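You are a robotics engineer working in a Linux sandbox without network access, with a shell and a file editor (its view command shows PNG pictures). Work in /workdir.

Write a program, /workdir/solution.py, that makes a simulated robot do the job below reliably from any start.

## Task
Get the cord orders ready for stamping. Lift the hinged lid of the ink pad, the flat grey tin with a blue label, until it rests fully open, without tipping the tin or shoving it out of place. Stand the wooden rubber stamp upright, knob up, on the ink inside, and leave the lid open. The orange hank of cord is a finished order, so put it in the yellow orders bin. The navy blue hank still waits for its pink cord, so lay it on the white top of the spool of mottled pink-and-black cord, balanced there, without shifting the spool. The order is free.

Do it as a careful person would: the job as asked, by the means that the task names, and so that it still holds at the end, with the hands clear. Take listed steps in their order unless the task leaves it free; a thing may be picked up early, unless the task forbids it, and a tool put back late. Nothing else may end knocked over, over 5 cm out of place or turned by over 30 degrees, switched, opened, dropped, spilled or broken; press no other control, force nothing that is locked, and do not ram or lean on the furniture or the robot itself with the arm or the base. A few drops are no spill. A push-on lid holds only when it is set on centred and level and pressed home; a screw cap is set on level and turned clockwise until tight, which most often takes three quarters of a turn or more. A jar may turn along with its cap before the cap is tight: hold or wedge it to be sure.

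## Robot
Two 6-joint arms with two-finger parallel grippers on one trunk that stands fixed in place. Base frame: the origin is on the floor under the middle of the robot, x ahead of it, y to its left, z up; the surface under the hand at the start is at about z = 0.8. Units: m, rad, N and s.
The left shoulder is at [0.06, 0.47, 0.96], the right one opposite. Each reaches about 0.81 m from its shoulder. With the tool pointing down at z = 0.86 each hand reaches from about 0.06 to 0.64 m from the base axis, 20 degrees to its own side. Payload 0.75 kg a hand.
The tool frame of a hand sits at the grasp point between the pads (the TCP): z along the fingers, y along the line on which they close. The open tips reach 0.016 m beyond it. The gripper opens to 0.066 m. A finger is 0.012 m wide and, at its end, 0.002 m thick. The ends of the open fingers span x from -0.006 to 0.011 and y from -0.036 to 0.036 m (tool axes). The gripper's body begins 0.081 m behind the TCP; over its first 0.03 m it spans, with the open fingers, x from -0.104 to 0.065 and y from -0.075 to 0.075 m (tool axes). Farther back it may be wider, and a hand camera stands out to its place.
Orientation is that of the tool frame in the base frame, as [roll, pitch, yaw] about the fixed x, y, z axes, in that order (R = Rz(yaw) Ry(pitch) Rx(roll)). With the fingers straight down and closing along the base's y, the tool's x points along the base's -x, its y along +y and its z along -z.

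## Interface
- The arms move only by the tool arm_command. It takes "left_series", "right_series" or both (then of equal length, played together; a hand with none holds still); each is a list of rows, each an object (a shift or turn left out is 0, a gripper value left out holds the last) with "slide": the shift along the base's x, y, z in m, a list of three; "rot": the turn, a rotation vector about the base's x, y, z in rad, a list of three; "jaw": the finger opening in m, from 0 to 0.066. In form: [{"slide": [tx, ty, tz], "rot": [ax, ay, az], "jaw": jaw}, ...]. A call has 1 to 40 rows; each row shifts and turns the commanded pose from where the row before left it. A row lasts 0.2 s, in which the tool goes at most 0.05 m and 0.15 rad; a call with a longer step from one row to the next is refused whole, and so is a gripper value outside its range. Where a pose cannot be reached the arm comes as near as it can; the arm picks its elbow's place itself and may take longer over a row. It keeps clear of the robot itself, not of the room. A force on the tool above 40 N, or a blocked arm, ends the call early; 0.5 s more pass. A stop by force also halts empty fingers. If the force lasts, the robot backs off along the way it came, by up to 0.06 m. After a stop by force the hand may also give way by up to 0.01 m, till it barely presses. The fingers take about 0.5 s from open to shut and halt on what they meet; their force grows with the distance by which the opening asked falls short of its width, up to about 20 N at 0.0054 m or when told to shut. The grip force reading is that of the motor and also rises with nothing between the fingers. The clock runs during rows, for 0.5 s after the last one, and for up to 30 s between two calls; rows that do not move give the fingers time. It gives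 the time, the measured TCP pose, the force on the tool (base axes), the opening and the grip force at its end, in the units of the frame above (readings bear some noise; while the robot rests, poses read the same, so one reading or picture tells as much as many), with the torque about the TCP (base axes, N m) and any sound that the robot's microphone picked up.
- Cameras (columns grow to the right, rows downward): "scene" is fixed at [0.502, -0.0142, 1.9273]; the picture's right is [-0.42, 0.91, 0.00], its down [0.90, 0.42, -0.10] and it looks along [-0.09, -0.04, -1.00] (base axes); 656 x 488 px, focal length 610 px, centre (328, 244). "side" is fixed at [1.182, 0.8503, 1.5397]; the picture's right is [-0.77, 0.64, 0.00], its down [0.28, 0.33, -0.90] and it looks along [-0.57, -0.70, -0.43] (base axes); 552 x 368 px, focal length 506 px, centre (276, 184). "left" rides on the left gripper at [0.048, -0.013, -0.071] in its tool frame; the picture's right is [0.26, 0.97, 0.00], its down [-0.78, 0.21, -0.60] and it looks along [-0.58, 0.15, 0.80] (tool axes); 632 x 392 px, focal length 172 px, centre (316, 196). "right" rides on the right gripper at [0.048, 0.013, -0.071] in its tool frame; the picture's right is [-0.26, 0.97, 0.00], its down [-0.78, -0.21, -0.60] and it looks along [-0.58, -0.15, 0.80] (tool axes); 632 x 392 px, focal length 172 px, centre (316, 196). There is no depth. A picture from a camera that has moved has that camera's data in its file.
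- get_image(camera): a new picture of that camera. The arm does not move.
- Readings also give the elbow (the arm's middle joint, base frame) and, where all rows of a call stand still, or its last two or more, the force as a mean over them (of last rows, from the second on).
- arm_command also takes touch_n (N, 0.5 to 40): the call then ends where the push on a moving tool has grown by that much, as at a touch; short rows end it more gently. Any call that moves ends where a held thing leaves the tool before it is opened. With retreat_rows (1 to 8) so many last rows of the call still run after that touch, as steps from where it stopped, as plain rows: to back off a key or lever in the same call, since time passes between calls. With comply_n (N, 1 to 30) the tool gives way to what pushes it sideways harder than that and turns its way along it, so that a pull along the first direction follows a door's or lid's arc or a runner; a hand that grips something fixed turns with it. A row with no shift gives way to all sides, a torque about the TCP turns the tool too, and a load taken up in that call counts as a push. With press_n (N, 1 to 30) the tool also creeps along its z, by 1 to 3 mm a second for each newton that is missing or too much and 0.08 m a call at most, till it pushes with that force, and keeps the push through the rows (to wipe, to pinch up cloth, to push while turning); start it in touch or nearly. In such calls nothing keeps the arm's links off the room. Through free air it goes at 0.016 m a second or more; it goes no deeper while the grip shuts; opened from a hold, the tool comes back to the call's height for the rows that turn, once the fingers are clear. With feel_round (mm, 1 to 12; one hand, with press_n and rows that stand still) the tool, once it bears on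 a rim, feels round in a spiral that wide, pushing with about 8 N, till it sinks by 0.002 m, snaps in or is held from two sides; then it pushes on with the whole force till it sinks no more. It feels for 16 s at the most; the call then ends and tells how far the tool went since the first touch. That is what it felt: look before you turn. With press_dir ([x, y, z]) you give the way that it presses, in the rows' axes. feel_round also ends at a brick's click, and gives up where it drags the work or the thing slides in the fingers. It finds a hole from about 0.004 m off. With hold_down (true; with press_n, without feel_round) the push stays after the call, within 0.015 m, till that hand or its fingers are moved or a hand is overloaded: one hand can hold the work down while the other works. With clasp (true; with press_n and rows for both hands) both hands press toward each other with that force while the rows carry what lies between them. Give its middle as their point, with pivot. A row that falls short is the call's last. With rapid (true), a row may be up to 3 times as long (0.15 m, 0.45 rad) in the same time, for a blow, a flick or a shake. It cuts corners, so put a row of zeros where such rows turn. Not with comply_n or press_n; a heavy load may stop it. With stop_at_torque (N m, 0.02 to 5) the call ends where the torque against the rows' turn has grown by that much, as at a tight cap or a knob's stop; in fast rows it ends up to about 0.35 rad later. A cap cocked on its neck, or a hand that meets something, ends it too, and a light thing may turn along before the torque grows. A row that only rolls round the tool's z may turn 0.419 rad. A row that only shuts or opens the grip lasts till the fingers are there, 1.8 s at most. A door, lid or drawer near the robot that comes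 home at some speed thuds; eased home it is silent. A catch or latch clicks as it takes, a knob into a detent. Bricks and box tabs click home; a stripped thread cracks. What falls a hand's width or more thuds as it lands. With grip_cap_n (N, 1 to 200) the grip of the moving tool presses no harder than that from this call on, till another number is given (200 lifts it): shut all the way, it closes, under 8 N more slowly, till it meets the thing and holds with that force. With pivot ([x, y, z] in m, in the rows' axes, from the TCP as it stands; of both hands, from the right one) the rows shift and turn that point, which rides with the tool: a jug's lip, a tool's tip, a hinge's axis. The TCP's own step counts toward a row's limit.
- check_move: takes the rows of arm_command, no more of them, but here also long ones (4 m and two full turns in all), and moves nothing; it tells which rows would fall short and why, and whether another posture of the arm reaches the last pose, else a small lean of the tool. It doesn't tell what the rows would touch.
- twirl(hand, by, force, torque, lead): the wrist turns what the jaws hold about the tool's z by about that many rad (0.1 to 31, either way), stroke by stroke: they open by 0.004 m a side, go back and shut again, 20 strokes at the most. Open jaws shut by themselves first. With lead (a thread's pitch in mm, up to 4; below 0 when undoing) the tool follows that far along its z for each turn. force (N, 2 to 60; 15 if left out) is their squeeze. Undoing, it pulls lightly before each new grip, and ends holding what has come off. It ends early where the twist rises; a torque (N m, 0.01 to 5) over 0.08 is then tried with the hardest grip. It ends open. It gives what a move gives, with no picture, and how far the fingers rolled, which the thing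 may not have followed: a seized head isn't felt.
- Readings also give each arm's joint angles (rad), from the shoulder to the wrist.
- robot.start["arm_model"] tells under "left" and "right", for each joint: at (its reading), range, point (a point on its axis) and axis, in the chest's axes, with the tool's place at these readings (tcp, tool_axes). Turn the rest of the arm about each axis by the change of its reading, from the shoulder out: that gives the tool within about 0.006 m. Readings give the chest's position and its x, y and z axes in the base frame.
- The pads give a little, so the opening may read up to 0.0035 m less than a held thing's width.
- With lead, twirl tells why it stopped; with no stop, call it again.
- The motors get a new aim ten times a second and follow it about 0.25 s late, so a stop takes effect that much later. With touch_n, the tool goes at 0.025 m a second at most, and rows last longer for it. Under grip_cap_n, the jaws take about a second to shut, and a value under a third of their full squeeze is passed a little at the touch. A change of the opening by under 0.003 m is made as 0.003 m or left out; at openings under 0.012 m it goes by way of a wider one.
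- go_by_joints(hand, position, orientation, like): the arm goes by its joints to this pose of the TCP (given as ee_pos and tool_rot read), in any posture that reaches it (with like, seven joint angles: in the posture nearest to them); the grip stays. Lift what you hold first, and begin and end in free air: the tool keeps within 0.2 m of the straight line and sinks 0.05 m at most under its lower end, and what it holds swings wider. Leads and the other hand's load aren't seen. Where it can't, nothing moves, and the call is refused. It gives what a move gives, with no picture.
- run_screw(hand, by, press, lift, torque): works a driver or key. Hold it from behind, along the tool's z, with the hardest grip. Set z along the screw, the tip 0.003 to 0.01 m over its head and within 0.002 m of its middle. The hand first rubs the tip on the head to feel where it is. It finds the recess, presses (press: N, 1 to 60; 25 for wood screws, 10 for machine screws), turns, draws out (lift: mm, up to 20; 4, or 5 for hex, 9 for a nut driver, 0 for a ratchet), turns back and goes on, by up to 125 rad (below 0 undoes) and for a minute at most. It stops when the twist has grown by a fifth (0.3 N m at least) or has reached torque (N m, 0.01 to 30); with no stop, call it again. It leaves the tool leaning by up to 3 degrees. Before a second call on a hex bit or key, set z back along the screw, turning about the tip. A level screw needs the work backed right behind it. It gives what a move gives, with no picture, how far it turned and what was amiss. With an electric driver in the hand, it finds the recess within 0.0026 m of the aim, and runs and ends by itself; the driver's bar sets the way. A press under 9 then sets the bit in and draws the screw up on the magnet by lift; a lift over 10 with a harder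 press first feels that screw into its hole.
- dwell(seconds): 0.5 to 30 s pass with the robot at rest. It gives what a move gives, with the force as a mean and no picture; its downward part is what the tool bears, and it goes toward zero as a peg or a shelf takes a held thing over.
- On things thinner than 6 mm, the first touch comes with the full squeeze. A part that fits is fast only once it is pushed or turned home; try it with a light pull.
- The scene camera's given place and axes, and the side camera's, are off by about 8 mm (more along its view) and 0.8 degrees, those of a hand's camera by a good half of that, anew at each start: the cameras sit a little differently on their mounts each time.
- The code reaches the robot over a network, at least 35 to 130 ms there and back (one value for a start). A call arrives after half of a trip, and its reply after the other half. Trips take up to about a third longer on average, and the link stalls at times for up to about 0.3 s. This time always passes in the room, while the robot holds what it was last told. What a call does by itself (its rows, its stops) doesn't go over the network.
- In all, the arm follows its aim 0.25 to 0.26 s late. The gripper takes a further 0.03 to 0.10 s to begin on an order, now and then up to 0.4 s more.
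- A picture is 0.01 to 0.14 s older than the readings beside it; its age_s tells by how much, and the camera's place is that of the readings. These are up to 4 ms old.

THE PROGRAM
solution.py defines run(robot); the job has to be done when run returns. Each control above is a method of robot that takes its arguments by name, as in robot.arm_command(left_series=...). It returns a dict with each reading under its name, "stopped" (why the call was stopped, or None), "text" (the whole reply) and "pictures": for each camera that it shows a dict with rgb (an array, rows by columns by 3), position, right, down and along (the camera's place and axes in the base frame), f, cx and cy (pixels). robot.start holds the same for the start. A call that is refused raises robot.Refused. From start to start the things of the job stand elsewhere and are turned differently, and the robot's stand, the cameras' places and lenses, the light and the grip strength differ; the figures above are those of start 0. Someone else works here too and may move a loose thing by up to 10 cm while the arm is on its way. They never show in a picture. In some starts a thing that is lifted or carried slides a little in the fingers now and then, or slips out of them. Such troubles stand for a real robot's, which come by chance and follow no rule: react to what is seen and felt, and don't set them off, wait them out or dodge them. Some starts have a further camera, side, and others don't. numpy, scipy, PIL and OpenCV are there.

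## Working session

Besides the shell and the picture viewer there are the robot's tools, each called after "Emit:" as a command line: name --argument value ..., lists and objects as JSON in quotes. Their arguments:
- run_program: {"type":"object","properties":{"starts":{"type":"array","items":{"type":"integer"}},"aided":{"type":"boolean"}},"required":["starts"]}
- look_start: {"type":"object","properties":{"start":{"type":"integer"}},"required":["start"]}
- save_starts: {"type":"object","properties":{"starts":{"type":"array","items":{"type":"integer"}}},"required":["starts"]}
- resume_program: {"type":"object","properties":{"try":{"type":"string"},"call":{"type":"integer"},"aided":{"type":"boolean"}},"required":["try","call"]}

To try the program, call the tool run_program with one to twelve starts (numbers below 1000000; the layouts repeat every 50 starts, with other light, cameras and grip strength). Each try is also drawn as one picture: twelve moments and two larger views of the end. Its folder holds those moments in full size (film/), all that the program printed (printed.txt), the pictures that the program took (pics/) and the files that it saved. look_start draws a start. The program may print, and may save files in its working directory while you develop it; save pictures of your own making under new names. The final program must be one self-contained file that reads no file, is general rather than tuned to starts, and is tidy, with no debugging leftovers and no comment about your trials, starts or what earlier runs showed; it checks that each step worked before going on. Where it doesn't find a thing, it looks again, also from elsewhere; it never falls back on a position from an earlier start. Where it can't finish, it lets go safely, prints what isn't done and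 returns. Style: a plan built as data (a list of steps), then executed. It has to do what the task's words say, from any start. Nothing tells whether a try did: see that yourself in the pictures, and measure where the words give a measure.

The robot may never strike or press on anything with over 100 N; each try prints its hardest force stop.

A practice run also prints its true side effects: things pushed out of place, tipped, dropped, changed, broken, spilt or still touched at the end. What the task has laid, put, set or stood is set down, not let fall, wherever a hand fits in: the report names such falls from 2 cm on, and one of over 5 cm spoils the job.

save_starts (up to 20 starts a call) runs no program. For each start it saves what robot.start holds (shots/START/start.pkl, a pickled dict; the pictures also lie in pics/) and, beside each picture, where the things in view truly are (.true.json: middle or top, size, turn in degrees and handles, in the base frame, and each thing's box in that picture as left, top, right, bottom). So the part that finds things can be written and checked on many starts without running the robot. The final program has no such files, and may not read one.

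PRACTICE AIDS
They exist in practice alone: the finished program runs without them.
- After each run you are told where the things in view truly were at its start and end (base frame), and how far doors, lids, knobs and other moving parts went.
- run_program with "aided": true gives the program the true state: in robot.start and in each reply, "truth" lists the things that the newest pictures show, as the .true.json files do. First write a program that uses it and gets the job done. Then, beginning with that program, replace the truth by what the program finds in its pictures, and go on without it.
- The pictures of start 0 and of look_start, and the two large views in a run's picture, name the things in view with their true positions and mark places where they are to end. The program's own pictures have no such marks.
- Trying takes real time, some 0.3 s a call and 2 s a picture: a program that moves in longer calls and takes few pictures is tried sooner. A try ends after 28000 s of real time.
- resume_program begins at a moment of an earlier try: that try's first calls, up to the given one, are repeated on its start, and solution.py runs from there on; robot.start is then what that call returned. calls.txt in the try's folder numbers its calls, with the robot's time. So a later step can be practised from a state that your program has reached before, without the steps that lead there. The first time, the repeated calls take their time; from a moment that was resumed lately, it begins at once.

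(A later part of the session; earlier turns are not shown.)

Emit:
run_program --starts '[224,225]'

```text
start 224: the program ran to its end; ended at 232 s after 116 calls; force stops 0; side effects: none; picture: runs/036_start224/film.png
truly, at the start (base frame, m): ink pad's lid middle [0.374, -0.025, 0.818], turned to -0.0 degrees (shut 0.0, open 130.0); rubber stamp middle [0.284, 0.133, 0.839], turned -60.0 degrees; ink pad middle [0.379, -0.028, 0.808], turned -122.0 degrees; orange hank of cord middle [0.334, -0.264, 0.815], turned 177.0 degrees; order bin middle [0.572, -0.299, 0.862], turned -90.0 degrees; navy blue hank of cord middle [0.428, 0.123, 0.815], turned -136.0 degrees; pink camouflage cord spool middle [0.543, -0.104, 0.859], turned -87.0 degrees; white cord spool middle [0.597, 0.166, 0.856], turned -90.0 degrees; pink camouflage cord end middle [0.596, -0.123, 0.804]
truly, at the end (base frame, m): ink pad's lid middle [0.435, -0.062, 0.849], turned to 130.0 degrees (shut 0.0, open 130.0); rubber stamp middle [0.376, -0.027, 0.853], turned -121.0 degrees; ink pad middle [0.381, -0.03, 0.808], turned -121.0 degrees; orange hank of cord middle [0.566, -0.296, 0.819], turned -180.0 degrees; order bin middle [0.574, -0.298, 0.863], turned -90.0 degrees; navy blue hank of cord middle [0.541, -0.104, 0.93], turned 179.0 degrees; pink camouflage cord spool middle [0.543, -0.104, 0.859], turned -87.0 degrees; scale's ON key middle [0.563, -0.485, 0.838], slid to -0.0 (shut 0.0, open 0.004); scale's ZERO key middle [0.563, -0.513, 0.838], slid to -0.0 (shut 0.0, open 0.004); scale's gram and metre key middle [0.563, -0.541, 0.838], slid to -0.0 (shut 0.0, open 0.004)
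truly, parts that move: ink pad's lid turns from 0 (shut) to 130 (open) degrees: -0 at the start, -0 to 130 on the way, 130 at the end; scale's ON key slides from 0 (shut) to 4 (open) mm: -0 at the start, -0 to -0 on the way, -0 at the end; scale's ZERO key slides from 0 (shut) to 4 (open) mm: -0 at the start, -0 to -0 on the way, -0 at the end; scale's gram and metre key slides from 0 (shut) to 4 (open) mm: -0 at the start, -0 to -0 on the way, -0 at the end; scale pan slides from -2 (shut) to 8 (open) mm: -0 at the start, -0 to -0 on the way, -0 at the end
All done.

start 225: the program ran to its end; ended at 260 s after 133 calls; force stops 0; side effects: none; picture: runs/036_start225/film.png
truly, at the start (base frame, m): ink pad's lid middle [0.463, -0.043, 0.818], turned to -0.0 degrees (shut 0.0, open 130.0); rubber stamp middle [0.323, 0.103, 0.839], turned -69.0 degrees; ink pad middle [0.461, -0.048, 0.808], turned 159.0 degrees; orange hank of cord middle [0.39, -0.186, 0.815], turned 159.0 degrees; order bin middle [0.634, -0.291, 0.862], turned -72.0 degrees; navy blue hank of cord middle [0.395, 0.146, 0.815], turned -79.0 degrees; pink camouflage cord spool middle [0.603, -0.021, 0.859], turned -88.0 degrees; white cord spool middle [0.597, 0.116, 0.856], turned -90.0 degrees
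truly, at the end (base frame, m): ink pad's lid middle [0.44, -0.108, 0.849], turned to 130.0 degrees (shut 0.0, open 130.0); rubber stamp middle [0.46, -0.049, 0.853], turned -20.0 degrees; ink pad middle [0.461, -0.049, 0.808], turned 160.0 degrees; orange hank of cord middle [0.609, -0.3, 0.819], turned -162.0 degrees; order bin middle [0.634, -0.291, 0.863], turned -72.0 degrees; navy blue hank of cord middle [0.603, -0.019, 0.93], turned -41.0 degrees; pink camouflage cord spool middle [0.603, -0.021, 0.859], turned -88.0 degrees; scale's ON key middle [0.563, -0.535, 0.838], slid to -0.0 (shut 0.0, open 0.004); scale's ZERO key middle [0.563, -0.563, 0.838], slid to -0.0 (shut 0.0, open 0.004); scale's gram and metre key middle [0.563, -0.591, 0.838], slid to -0.0 (shut 0.0, open 0.004)
truly, parts that move: ink pad's lid turns from 0 (shut) to 130 (open) degrees: -0 at the start, -0 to 130 on the way, 130 at the end; scale's ON key slides from 0 (shut) to 4 (open) mm: -0 at the start, -0 to -0 on the way, -0 at the end; scale's ZERO key slides from 0 (shut) to 4 (open) mm: -0 at the start, -0 to -0 on the way, -0 at the end; scale's gram and metre key slides from 0 (shut) to 4 (open) mm: -0 at the start, -0 to -0 on the way, -0 at the end; scale pan slides from -2 (shut) to 8 (open) mm: -0 at the start, -0 to -0 on the way, -0 at the end
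All done.
```

```bash
cd /workdir && sed -n 1,560p solution.py
```

```text
"""Get the cord orders ready for stamping.

The job is a list of steps (PLAN, at the end of the file). Each step finds its things with the scene camera, plans
against a model of the arm and the table, corrects by the hand's camera, acts, and is then checked by a new look.
Lengths are in metres and angles in radians.
"""
import copy
import itertools
from dataclasses import dataclass, field, replace

import cv2
import numpy as np
from scipy import ndimage as ndi
from scipy.spatial.transform import Rotation

HANDS = ('left', 'right')
TABLE = 0.8
UP = np.array([0.0, 0.0, 1.0])
DOWN = np.diag([-1.0, 1.0, -1.0])
DEG = np.pi / 180
JAW = 0.066

# The things, each in its own frame: origin on the table under its middle, x along its length.
HANK_HALF, HANK_RADIUS = 0.067, 0.0145
STAMP_BLOCK = np.array([0.031, 0.016, 0.016])
KNOB_HEIGHT, KNOB_RADIUS = 0.062, 0.016
UPRIGHT = (0, 0.0)
# The ways in which the stamp can rest, by the axis and angle of its fall, and the height of its origin in each.
STAMP_RESTS = {UPRIGHT: 0.0, (0, 90 * DEG): 0.016, (1, 107 * DEG): 0.034}
BIN_HALF, BIN_RIM, BIN_FLOOR = np.array([0.1175, 0.075]), 0.125, 0.0045
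SPOOL_RADIUS, SPOOL_TOP = 0.046, 0.118
TIN_HALF = np.array([0.055, 0.038])
HINGE = np.array([0.0, 0.036, 0.017])
TAB_EDGE = np.array([0.0, -0.048, 0.016])
LID_TOP, INK_TOP = 0.0195, 0.014
PAD_MIDDLE, INK_HALF = np.array([0.0, -0.001, INK_TOP]), np.array([0.05, 0.032])
LID_OPEN, SHUT = 130 * DEG, 12 * DEG  # a lid below SHUT counts as shut


class Setback(Exception):
    """A step did not go as planned; the table is looked at afresh and the step is tried again."""


# ---------------------------------------------------------------- geometry

def norm(v):
    return np.linalg.norm(v, axis=-1)


def unit(v):
    return np.asarray(v, float) / norm(v)[..., None]


def heading_of(v):
    return np.arctan2(v[..., 1], v[..., 0])


def wrap(angle, period=2 * np.pi):
    return (angle + period / 2) % period - period / 2


def ramp(value, low, high):
    return np.clip((value - low) / (high - low), 0, 1)


def about(axis, angle):
    """Rotation matrices about the x, y or z axis (0, 1, 2)."""
    angle = np.asarray(angle, float)
    i, j = (axis + 1) % 3, (axis + 2) % 3
    m = np.zeros(angle.shape + (3, 3))
    m[..., axis, axis] = 1
    m[..., i, i] = m[..., j, j] = np.cos(angle)
    m[..., j, i] = np.sin(angle)
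    m[..., i, j] = -np.sin(angle)
    return m


def turn(rotvec):
    return Rotation.from_rotvec(rotvec).as_matrix()


def rotvec(rot):
    return Rotation.from_matrix(rot).as_rotvec()


def apply(rot, v):
    return (rot @ np.asarray(v, float)[..., None])[..., 0]


def grid(*axes):
    """All combinations of the given values, one flat array for each axis."""
    return [a.ravel() for a in np.meshgrid(*axes, indexing='ij')]


def polyline(corners, step):
    corners = np.asarray(corners, float)
    parts = [np.linspace(a, b, int(np.ceil(norm(b - a) / step)), endpoint=False)
             for a, b in zip(corners, corners[1:])]
    return np.vstack(parts + [corners[-1:]])


def rectangle(x0, x1, y0, y1, z):
    return np.array([[x0, y0, z], [x1, y0, z], [x1, y1, z], [x0, y1, z], [x0, y0, z]])


def on_lid(points, angle):
    """Where points of the shut lid are in the tin's frame once the lid has opened by the angle."""
    return HINGE + apply(about(0, -np.asarray(angle)), np.asarray(points) - HINGE)


@dataclass
class Solid:
    """A box, or an upright cylinder, that the hand has to keep clear of."""
    middle: np.ndarray
    rot: np.ndarray
    half: tuple
    round: bool = False

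    def distance(self, points):
        local = np.abs((points - self.middle) @ self.rot)
        if self.round:
            local = np.stack([np.hypot(local[:, 0], local[:, 1]), np.zeros(len(local)), local[:, 2]], 1)
        over = local - self.half
        return norm(np.maximum(over, 0)) + np.minimum(over.max(1), 0)


TABLETOP = Solid(np.array([0.5, 0, TABLE]), np.eye(3), (2, 2, 0))


@dataclass
class Thing:
    kind: str
    pos: np.ndarray
    yaw: float = 0.0
    lid: float = 0.0
    fall: tuple = UPRIGHT

    @property
    def rot(self):
        return about(2, self.yaw) @ about(*self.fall)

    def place(self, points):
        return self.pos + np.asarray(points) @ self.rot.T

    def local(self, points):
        return (np.asarray(points) - self.pos) @ self.rot

    def block(self, x, y, half_x, half_y, top, round=False):
        return Solid(self.place([x, y, top / 2]), self.rot, (half_x, half_y, top / 2), round)

    def solids(self):
        if self.kind == 'hank':
            return [self.block(0, 0, HANK_HALF, HANK_RADIUS + 0.002, 2 * HANK_RADIUS)]
        if self.kind == 'stamp':
            return [self.block(0, 0, *STAMP_BLOCK),
                    self.block(0, 0, KNOB_RADIUS, KNOB_RADIUS, KNOB_HEIGHT + KNOB_RADIUS, True)]
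        if self.kind == 'spool':
            return [self.block(0, 0, SPOOL_RADIUS + 0.004, SPOOL_RADIUS + 0.004, SPOOL_TOP, True)]
        if self.kind == 'bin':
            x, y = BIN_HALF - 0.003
            return [self.block(*wall, BIN_RIM) for s in (-1, 1)
                    for wall in ((s * x, 0, 0.003, y + 0.003), (0, s * y, x + 0.003, 0.003))]
        lid = Solid(self.place(on_lid([0, -0.007, 0.0175], self.lid)), self.rot @ about(0, -self.lid),
                    (0.055, 0.041, 0.002))
        return [self.block(0, 0, *TIN_HALF, HINGE[2]), lid]


def near(one, other, distance):
    return norm((one.pos - other.pos)[:2]) < distance


def without(things, *names):
    return {name: thing for name, thing in things.items() if name not in names}


def solids_of(things, *leave_out):
    return [solid for thing in without(things, *leave_out).values() for solid in thing.solids()]


# ---------------------------------------------------------------- the arm's shape and reach

FINGER = np.vstack([polyline(edge, 0.009) for edge in (
    [[-0.0016, 0, 0.016], [-0.0141, 0.0033, -0.02], [-0.024, 0.005, -0.045]],
    [[0.0078, 0, 0.016], [0.0134, 0.002, -0.01], [0.02, 0.005, -0.045]],
    [[-0.0016, 0.0026, 0.016], [-0.0141, 0.017, -0.02], [-0.024, 0.044, -0.047], [-0.024, 0.044, -0.07]],
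    [[0.0078, 0.0026, 0.016], [0.0134, 0.013, -0.01], [0.02, 0.044, -0.047], [0.02, 0.044, -0.07]])])
PALM = np.vstack([polyline(rectangle(*face), step) for face, step in (
    ((-0.035, 0.035, -0.075, 0.075, -0.081), 0.012), ((-0.035, 0.035, -0.075, 0.075, -0.115), 0.04),
    ((-0.104, -0.035, -0.026, 0.026, -0.081), 0.014), ((-0.104, -0.035, -0.026, 0.026, -0.13), 0.04),
    ((0.035, 0.065, -0.035, 0.035, -0.072), 0.018), ((0.035, 0.065, -0.035, 0.035, -0.11), 0.04),
    ((-0.04, 0.04, -0.04, 0.04, -0.16), 0.04))])
ROOMY = 0.03
BASE_PLATE = Solid(np.array([-0.1, 0, TABLE]), np.eye(3), (0.285, 0.7, 0.025))  # with the gap that the arm keeps


def hand_points(jaw):
    finger = FINGER + [0, jaw / 2, 0]
    return np.vstack([finger, finger * [1, -1, 1], PALM])


def clearance(points, solids):
    """For each set of points (rows), the least distance to the solids, up to ROOMY."""
    flat = points.reshape(-1, 3)
    least = np.full(len(flat), ROOMY)
    for solid in solids:
        reach = np.abs(solid.rot) @ solid.half + ROOMY
        near = np.flatnonzero(flat[:, 2] < solid.middle[2] + reach[2])
        near = near[(np.abs(flat[near, :2] - solid.middle[:2]) < reach[:2]).all(1)]
        least[near] = np.minimum(least[near], solid.distance(flat[near]))
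    return least.reshape(points.shape[:-1]).min(-1)


class Linkage:
    """Kinematics of one arm, and what its poses cost in nearness to limits and to things."""
    UPPER, FORE, HAND, BEND = 0.3059, 0.300, 0.200, 0.1974

    def __init__(self, start, hand):
        model = start['arm_model'][hand]
        self.hand = hand
        self.shoulder = np.array(model['point'][1]) + start['chest position']
        self.sign = -1.0 if hand == 'left' else 1.0
        self.limits = np.array(model['range'])[[0, 1, 3, 4, 5, 6]]
        self.setbacks = []  # postures in which something went wrong; plans avoid those where that happened twice
        self.correct()

    def correct(self, rise=0.0, twist=(0.0, 0.0, 0.0), under_way=False):
        """Notes how far the tool is off its reading. A plan under way may use up the margins that it was made with."""
        self.rise, self.twist, self.past_margin = rise, np.array(twist), 4.0 if under_way else np.inf

    def links(self, q):
        """Elbow, wrist and the forearm's axes."""
        waist = about(2, self.sign * q[..., 0])
        elbow = self.shoulder + self.UPPER * (waist @ about(1, q[..., 1] + self.BEND))[..., 2]
        fore = waist @ about(1, q[..., 1] + q[..., 2])
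        return elbow, elbow + self.FORE * fore[..., 2], fore

    def forward(self, q):
        _, wrist, fore = self.links(q)
        rot = fore @ about(2, self.sign * q[..., 3]) @ about(1, q[..., 4]) @ about(2, self.sign * q[..., 5])
        return wrist + self.HAND * rot[..., 2], rot

    def inverse(self, pos, rot):
        w = pos - self.HAND * rot[..., 2] - self.shoulder
        waist, out = heading_of(w), norm(w[..., :2])
        cosine = ((w ** 2).sum(-1) - self.UPPER ** 2 - self.FORE ** 2) / (2 * self.UPPER * self.FORE)
        bend = np.arccos(np.clip(cosine, -1, 1))
        lift = np.arctan2(out, w[..., 2]) - np.arctan2(self.FORE * np.sin(bend), self.UPPER + self.FORE * np.cos(bend))
        m = np.swapaxes(about(2, waist) @ about(1, lift + bend), -1, -2) @ rot
        return np.stack([self.sign * waist, lift - self.BEND, bend + self.BEND,
                         self.sign * np.arctan2(m[..., 1, 2], m[..., 0, 2]), np.arccos(np.clip(m[..., 2, 2], -1, 1)),
                         self.sign * np.arctan2(m[..., 2, 1], -m[..., 2, 0])], -1)

    def joints(self, pos, rot):
        """Joint readings at which the tool truly has this pose, given how far it was seen to be off its reading."""
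        return self.inverse(pos - self.rise * UP, turn(-self.twist) @ rot)

    def tool(self, q):
        pos, rot = self.forward(q)
        return pos + self.rise * UP, turn(self.twist) @ rot

    def within_reach(self, pos, rot, reach=0.58):
        """The tool's axes, leant toward the shoulder by as little as keeps the wrist within reach."""
        home = self.shoulder - pos
        far = norm(home)
        widest = np.arccos(np.clip((far ** 2 + self.HAND ** 2 - reach ** 2) / (2 * far * self.HAND), -1, 1))
        excess = np.maximum(np.arccos((-rot[..., 2] * unit(home)).sum(-1)) - widest, 0)
        return turn(unit(np.cross(home, rot[..., 2])) * excess[..., None]) @ rot if excess.size else rot

    def strain(self, q):
        """Zero for a comfortable posture, growing toward the limits, infinite beyond them."""
        to_stop = np.minimum(q - self.limits[:, 0], self.limits[:, 1] - q).min(-1)
        spare = np.minimum.reduce([to_stop, q[..., 2] - self.BEND - 0.42, q[..., 4] - 0.15, 2.0 - np.abs(q[..., 3])])
        strain = 2 * ramp(spare, 0.45, 0) ** 2 + 2 * ramp(spare, 0.3, 0) ** 2
        strain = strain + np.where(spare > 0.05, 0, self.past_margin)
        return np.where((to_stop > 0.025) & (spare > -0.07), strain, np.inf)

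    def room(self, q, solids, jaw, load=None, handled=()):
        """How far the arm keeps from the solids and the table in each posture.

        `load` are points of a held thing in the tool's frame. The fingers' ends may touch the `handled` solids.
        """
        hand = hand_points(jaw)
        bulk = np.flatnonzero(hand[:, 2] < -0.04)
        pos, rot = self.tool(q)
        points = pos[:, None] + (hand if load is None else np.vstack([hand, load])) @ np.swapaxes(rot, 1, 2)
        elbow, wrist, _ = self.links(q)
        fore = wrist[:, None] + np.linspace(0, 1, 8)[:, None] * (elbow - wrist)[:, None] - 0.045 * UP
        return np.minimum.reduce([clearance(np.concatenate([points, fore], 1), solids + [BASE_PLATE]),
                                  points[:, bulk, 2].min(1) - TABLE, clearance(points[:, bulk], handled) + 0.003])

    def cost(self, pos, rot, solids, jaw=JAW, load=None, handled=()):
        """Cost of poses; infinite where one is out of reach or all but touches something."""
        q = self.joints(pos, rot)
        jinx = sum(np.exp(-8 * ((q.reshape(-1, 6) - bad) ** 2).sum(1)) for bad in self.setbacks)
        cost = self.strain(q.reshape(-1, 6)) + 12 * np.maximum(jinx - 1, 0)
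        reached = np.flatnonzero(np.isfinite(cost))
        for first in range(0, len(reached), 1000):
            part = reached[first:first + 1000]
            room = self.room(q.reshape(-1, 6)[part], solids, jaw, load, handled)
            tight = np.select([room > 0.004, room > 0.001], [0, self.past_margin], np.inf)
            cost[part] += 6 * (1 - room / ROOMY) ** 3 + tight
        return cost.reshape(q.shape[:-1])


# ---------------------------------------------------------------- planning: the lid

AJAR, DRAG_HOVER = 28 * DEG, 0.07
TIN_RIM = polyline(rectangle(-0.055, 0.055, -0.038, 0.036, HINGE[2]), 0.01)


def leaning(lean, sway, spin):
    """Tool axes, fingers down, spun about the vertical, then leant toward +x (sway) and toward -y (lean)."""
    return about(0, lean) @ about(1, sway) @ about(2, spin) @ DOWN


@dataclass
class Hook:
    """A way to bear the lid, from the angle `start` on, on the inside of the open hand's rear finger."""
    start: float
    spin: float
    cost: float = np.inf
    angles: np.ndarray = None
    leans: np.ndarray = None
    sways: np.ndarray = None

    def edge(self, lean, rot):
        """The leading edge of the finger's end: its tip, its direction, and the tip's height over the lowest corner."""
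        ends = []
        for x0, x1, inner, outer, z in ((-0.0016, 0.0078, 0, 0.0026, 0.016), (-0.0058, 0.0104, 0.001, 0.0074, 0.004)):
            y0, y1 = -np.sign(np.cos(self.spin)) * (JAW / 2 + np.array([inner, outer]))
            corners = rectangle(x0, x1, y0, y1, z)[:4] @ np.swapaxes(rot, -1, -2)
            ahead = (corners * about(0, lean)[..., None, :, 1]).sum(-1)
            weight = np.exp((ahead - ahead.max(-1, keepdims=True)) / 0.0005)
            ends.append(((corners * weight[..., None]).sum(-2) / weight.sum(-1)[..., None], corners[..., 2].min(-1)))
        (tip, lowest), (root, _) = ends
        return tip, root - tip, tip[..., 2] - lowest

    def pose(self, angle, lean, sway):
        """Tool pose in the tin's frame with the lid at `angle`, the edge's slant, and its length under the lid.

        A push along the lid would shove the tin, so the finger keeps its place: under the tab until the lid is ajar,
        and from then on deep enough for the tip to lie inside the lid's skirt.
        """
        rot = leaning(lean, sway, self.spin)
        tip, edge, drop = self.edge(lean, rot)
        slant = np.arctan2(-edge[..., 1], edge[..., 2])
        slope = slant + angle
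        depth = np.where((angle > AJAR) | (self.start > 0), 0.02, np.minimum((0.012 - drop) / np.cos(slant), 0.012))
        along_edge = apply(about(0, slant - np.maximum(slope - np.pi / 2, 0)), UP)
        point = on_lid(TAB_EDGE, angle) - depth[..., None] * along_edge
        point[..., 0] = -depth * edge[..., 0] / np.hypot(edge[..., 1], edge[..., 2])
        return point - tip, rot, slant, depth

    def entry(self, lean, sway):
        """Poses that bring the finger down beside the tab."""
        pos, rot, slant, depth = self.pose(self.start, lean, sway)
        back = np.multiply.outer(np.maximum(depth * np.sin(slant), 0) + 0.005, [0, -1, 0])
        return [(pos + back + shift, rot) for shift in np.array([[0, -0.003, 0.075], [0, -0.002, 0.028], [0, 0, 0]])]

    def hover(self):
        return self.entry(self.leans[0], self.sways[0])[0]

    def exit(self, lean, sway):
        pos, rot = self.pose(LID_OPEN, lean, sway)[:2]
        return [(pos + shift, rot) for shift in np.array([[0, -0.014, 0.012], [0, -0.025, 0.065]])]

    def along(self, angle):
        lean, sway = (np.interp(angle, self.angles, values) for values in (self.leans, self.sways))
        return self.pose(angle, lean, sway)[:2]


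def route_hook(arm, things, hook):
    """The hook with the cheapest leans and sways along the lid's whole arc, found by dynamic programming."""
    tin, solids = things['tin'], solids_of(things, 'tin')
    angles = np.linspace(hook.start, LID_OPEN, max(int(np.ceil((LID_OPEN - hook.start) / (15 * DEG))), 1) + 1)
    lean, sway = grid(np.arange(-45, 68, 7.5) * DEG, np.arange(-50, 51, 10) * DEG)
    change = np.hypot(lean[:, None] - lean, sway[:, None] - sway)
    idle_finger = (FINGER + [0, JAW / 2, 0]) * [1, np.sign(np.cos(hook.spin)), 1]

    def add(total, weight, pos, rot, angle):
        live, handled = np.isfinite(total), replace(tin, lid=angle).solids()
        pos, rot = tin.place(pos[live]), tin.rot @ rot[live]
        gap = clearance(pos[:, None] + idle_finger @ np.swapaxes(rot, 1, 2), handled + [TABLETOP])
        crowding = np.where(gap > 0.005, 3 * ramp(gap, 0.016, 0), np.inf)
        total[live] += weight * arm.cost(pos, rot, solids, handled=handled) + crowding

    _, _, slant, depth = hook.pose(hook.start, lean, sway)
    bite = depth * np.sin(np.minimum(slant + hook.start, np.pi / 2))
    total = np.where(bite > 0.0048, 2 * np.abs(sway) + 800 * np.clip(0.0065 - bite, 0, None), np.inf)
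    for pose in hook.entry(lean, sway):
        add(total, 0.33, *pose, hook.start)
    came, before = [], None
    for angle in angles:
        pos, rot, slant, _ = hook.pose(angle, lean, sway)
        q = arm.joints(tin.place(pos), tin.rot @ rot)
        if before is not None:
            smooth = (change < 13 * DEG) & (np.abs(q[:, None] - before).max(-1) < 0.6)
            ways = np.where(smooth, total + 2 * change, np.inf)
            came.append(ways.argmin(1))
            total = ways.min(1)
        total[angle + slant < 26 * DEG] = np.inf
        add(total, 0.35, pos, rot, angle)
        if not np.isfinite(total).any():
            return hook
        before = q
    for pose in hook.exit(lean, sway):
        add(total, 0.25, *pose, LID_OPEN)
    way = [total.argmin()]
    for step in came[::-1]:
        way.insert(0, step[way[0]])
    cost = total.min() + abs(wrap(hook.spin, np.pi))
    return replace(hook, cost=cost, angles=angles, leans=lean[way], sways=sway[way])


def plan_hook(arm, things, start):
    """The cheapest way to swing the lid from the angle `start` to fully open."""
    spins = np.add.outer([0, 180], [0, -20, 20, -40, 40]).ravel() * DEG
    return min((route_hook(arm, things, Hook(start, spin)) for spin in spins), key=lambda hook: hook.cost)


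@dataclass
class Pinch:
    """A way to raise the shut lid by the angle `lift`, holding the ends of its tab, where no finger gets under it."""
    lean: float
    sway: float
    spin: float
    lift: float
    cost: float = np.inf
    jaw = 0.046

    def along(self, angle):
        rot = about(1, self.sway) @ leaning(self.lean, 0, self.spin)
        corners = [[-0.0141, 0, -0.02], [-0.0016, 0, 0.016], [0.0078, 0, 0.016], [0.0134, 0, -0.01]]
        outline = polyline(corners, 0.001) @ rot.T
        rise = 0.007 + self.jaw / 2 * abs(self.sway) - outline[:, 2].min()
        tab = np.array([0, -0.044, 0.019])
        pos = np.array([(rise - tab[2]) * np.tan(self.sway),
                        -0.04 - outline[outline[:, 2] + rise < LID_TOP + 0.015 * abs(self.sway), 1].max(), rise])
        return on_lid(tab, angle) + pos - tab, np.broadcast_to(rot, np.shape(angle) + (3, 3))

    def hover(self):
        pos, rot = self.along(0.0)
        return pos + 0.07 * UP, rot


def plan_pinch(arm, things, lift):
    tin, solids = things['tin'], solids_of(things, 'tin')
    attitudes = itertools.product(np.arange(-45, 46, 7.5), (0, -10, 10), (-90, 90))
    pinches = [Pinch(*np.radians(angles), lift) for angles in attitudes]
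    pos, rot = map(np.array, zip(*(pinch.along(np.array([0, 0, 0.33, 0.67, 1, 1]) * lift) for pinch in pinches)))
    pos[:, [0, -1]] += 0.06 * UP
    for pinch, cost in zip(pinches, arm.cost(tin.place(pos), tin.rot @ rot, solids, Pinch.jaw)):
        pinch.cost = 2 * cost.mean() + abs(pinch.lean) + 5 * abs(pinch.sway)
    return min(pinches, key=lambda pinch: pinch.cost)


def plan_lid(arms, things):
    """The cost of opening the lid, and the arm and the way (a Hook or a Pinch) to begin with."""
    def best(planner, angle):
        arm, way = min(((arm, planner(arm, things, angle)) for arm in arms), key=lambda found: found[1].cost)
        return way.cost, arm, way

    swept = things['tin'].place(np.vstack([on_lid(TIN_RIM, angle) for angle in np.linspace(AJAR, LID_OPEN, 8)]))
    if clearance(swept, solids_of(things, 'tin', 'stamp')) < -0.002:
        return np.inf, None, None
    choices = [best(plan_hook, things['tin'].lid)]
    for lift in np.array([26, 38, 50]) * DEG if things['tin'].lid < 10 * DEG else ():
        if min(choice[0] for choice in choices) > 2 + 3 * lift:
            cost, arm, pinch = best(plan_pinch, lift)
            choices.append((cost + best(plan_hook, lift - 5 * DEG)[0] + 1 + 3 * lift, arm, pinch))
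    return min(choices, key=lambda choice: choice[0])


def plan_drag(arms, things, shift):
    """The cost, the arm and the tool's pose in the tin's frame to draw it along with both fingertips on its lid."""
    tin, others = things['tin'], solids_of(things, 'tin')
    moved = replace(tin, pos=tin.pos + shift)
    if tin.lid > 60 * DEG or clearance(moved.place(TIN_RIM), others) < 0:
        return np.inf, None, (None, None)
    spin, tilt, y = grid(np.arange(0, 360, 15) * DEG, np.arange(-45, 46, 15) * DEG, [0, 0.012, -0.012])
    rot = about(2, spin) @ about(1, tilt) @ DOWN
    tips = finger_tips(rot, NARROW_JAW)
    pos = np.stack([-tips[..., 0].mean(1), y - tips[..., 1].mean(1), LID_TOP - tips[..., 2].min(1)], 1)
    choices = []
    for arm in arms:
        cost = np.abs(tilt) + 50 * np.abs(y) + sum(
            arm.cost(then.place(pos + height * UP), tin.rot @ rot, others, NARROW_JAW, handled=then.solids())
            for then in (tin, moved) for height in (0, DRAG_HOVER))
        choices.append((cost.min(), arm, (pos[cost.argmin()], rot[cost.argmin()])))
    return min(choices, key=lambda choice: choice[0])


def plan_room(arms, things):
    """For a tin too close to something to be opened: the least shift, well under 5 cm, after which it can be."""
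    tin = things['tin']
    for length in (0.022, 0.036):
        choices = [(np.inf, None)]
        for shift in length * about(2, tin.yaw + np.arange(8) * np.pi / 4)[..., 0]:
            cost = plan_drag(arms, things, shift)[0]
            if np.isfinite(cost):
                later = {**without(things, 'stamp'), 'tin': replace(tin, pos=tin.pos + shift, lid=0.0)}
                choices.append((cost + plan_lid(arms, later)[0], shift))
        cost, shift = min(choices, key=lambda choice: choice[0])
        if np.isfinite(cost):
            return shift
    raise Setback('no way to open the lid was found')


# ---------------------------------------------------------------- planning: taking and putting

PICK_HOVER, PICK_JAW, NARROW_JAW, TIP_GAP = 0.075, 0.052, 0.037, 0.003


@dataclass
class Poses:
    """Candidate poses, each with a cost of its own."""
    pos: np.ndarray
    rot: np.ndarray
    cost: np.ndarray

    def __getitem__(self, index):
        return Poses(self.pos[index], self.rot[index], self.cost[index])


def finger_tips(rot, jaw):
    return rectangle(-0.0016, 0.0078, -jaw / 2, jaw / 2, 0.016) @ np.swapaxes(rot, 1, 2)


def hank_grasps(jaw):
    """Tool poses in a hank's frame, the tips just off the table: astride its middle or, with a narrow jaw, anywhere."""
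    sides = np.arange(-20, 21, 10) if jaw == PICK_JAW else np.arange(-30, 31, 10)
    shifts = np.arange(-16, 17, 16) if jaw == PICK_JAW else np.arange(-48, 49, 16)
    spin, tilt, side, shift = grid([0, np.pi], np.arange(-50, 51, 10) * DEG, sides * DEG, shifts / 1000)
    rot = leaning(side, tilt, spin)
    height = TIP_GAP - finger_tips(rot, jaw)[..., 2].min(1)
    middle = apply(rot, [0.002, 0, 0]) + height[:, None] * UP
    touch = middle + rot[..., 2] * ((HANK_RADIUS - middle[:, 2]) / rot[:, 2, 2])[:, None]
    pos = np.stack([shift - touch[:, 0], -touch[:, 1], height], 1)
    return Poses(pos, rot, 1.2 * tilt ** 2 + (side / (10 * DEG)) ** 2 + 35 * np.abs(shift))


def stamp_grasps(stamp, jaw):
    """Tool poses in the stamp's frame: round the thickest part of its knob, with the very tips if it has fallen."""
    upright = stamp.fall == UPRIGHT
    tilts, sides = range(-50, 31, 10) if upright else range(-120, 121, 10), [0] if jaw == PICK_JAW else [0, -15, 15]
    spin, tilt, side = np.radians(grid(range(0, 360, 15), tilts, sides))
    rot = about(2, spin) @ about(1, tilt) @ about(0, side) @ DOWN
    pos = KNOB_HEIGHT * UP - apply(rot, [0.002, 0, -0.004 if upright else 0.005])
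    spare = (pos[:, None] + finger_tips(rot, jaw) - KNOB_HEIGHT * UP) @ stamp.rot[2] + KNOB_RADIUS
    ease = 2 * tilt ** 2 if upright else 0.5 * tilt ** 2 + 2 * (1 + rot[..., 2] @ stamp.rot[2])
    return Poses(pos, rot, np.where(upright | (spare.min(1) > 0.002), ease + 6 * np.abs(side), np.inf))


def shape_points(kind):
    if kind == 'stamp':
        x, y, z = STAMP_BLOCK
        return np.vstack([polyline(rectangle(-x, x, -y, y, h), 0.012) for h in (0, z)])
    x, angle = grid(np.linspace(-HANK_HALF, HANK_HALF, 9), np.arange(0, 360, 60) * DEG)
    return np.stack([x, HANK_RADIUS * np.sin(angle), HANK_RADIUS * (1 - np.cos(angle))], 1)
```

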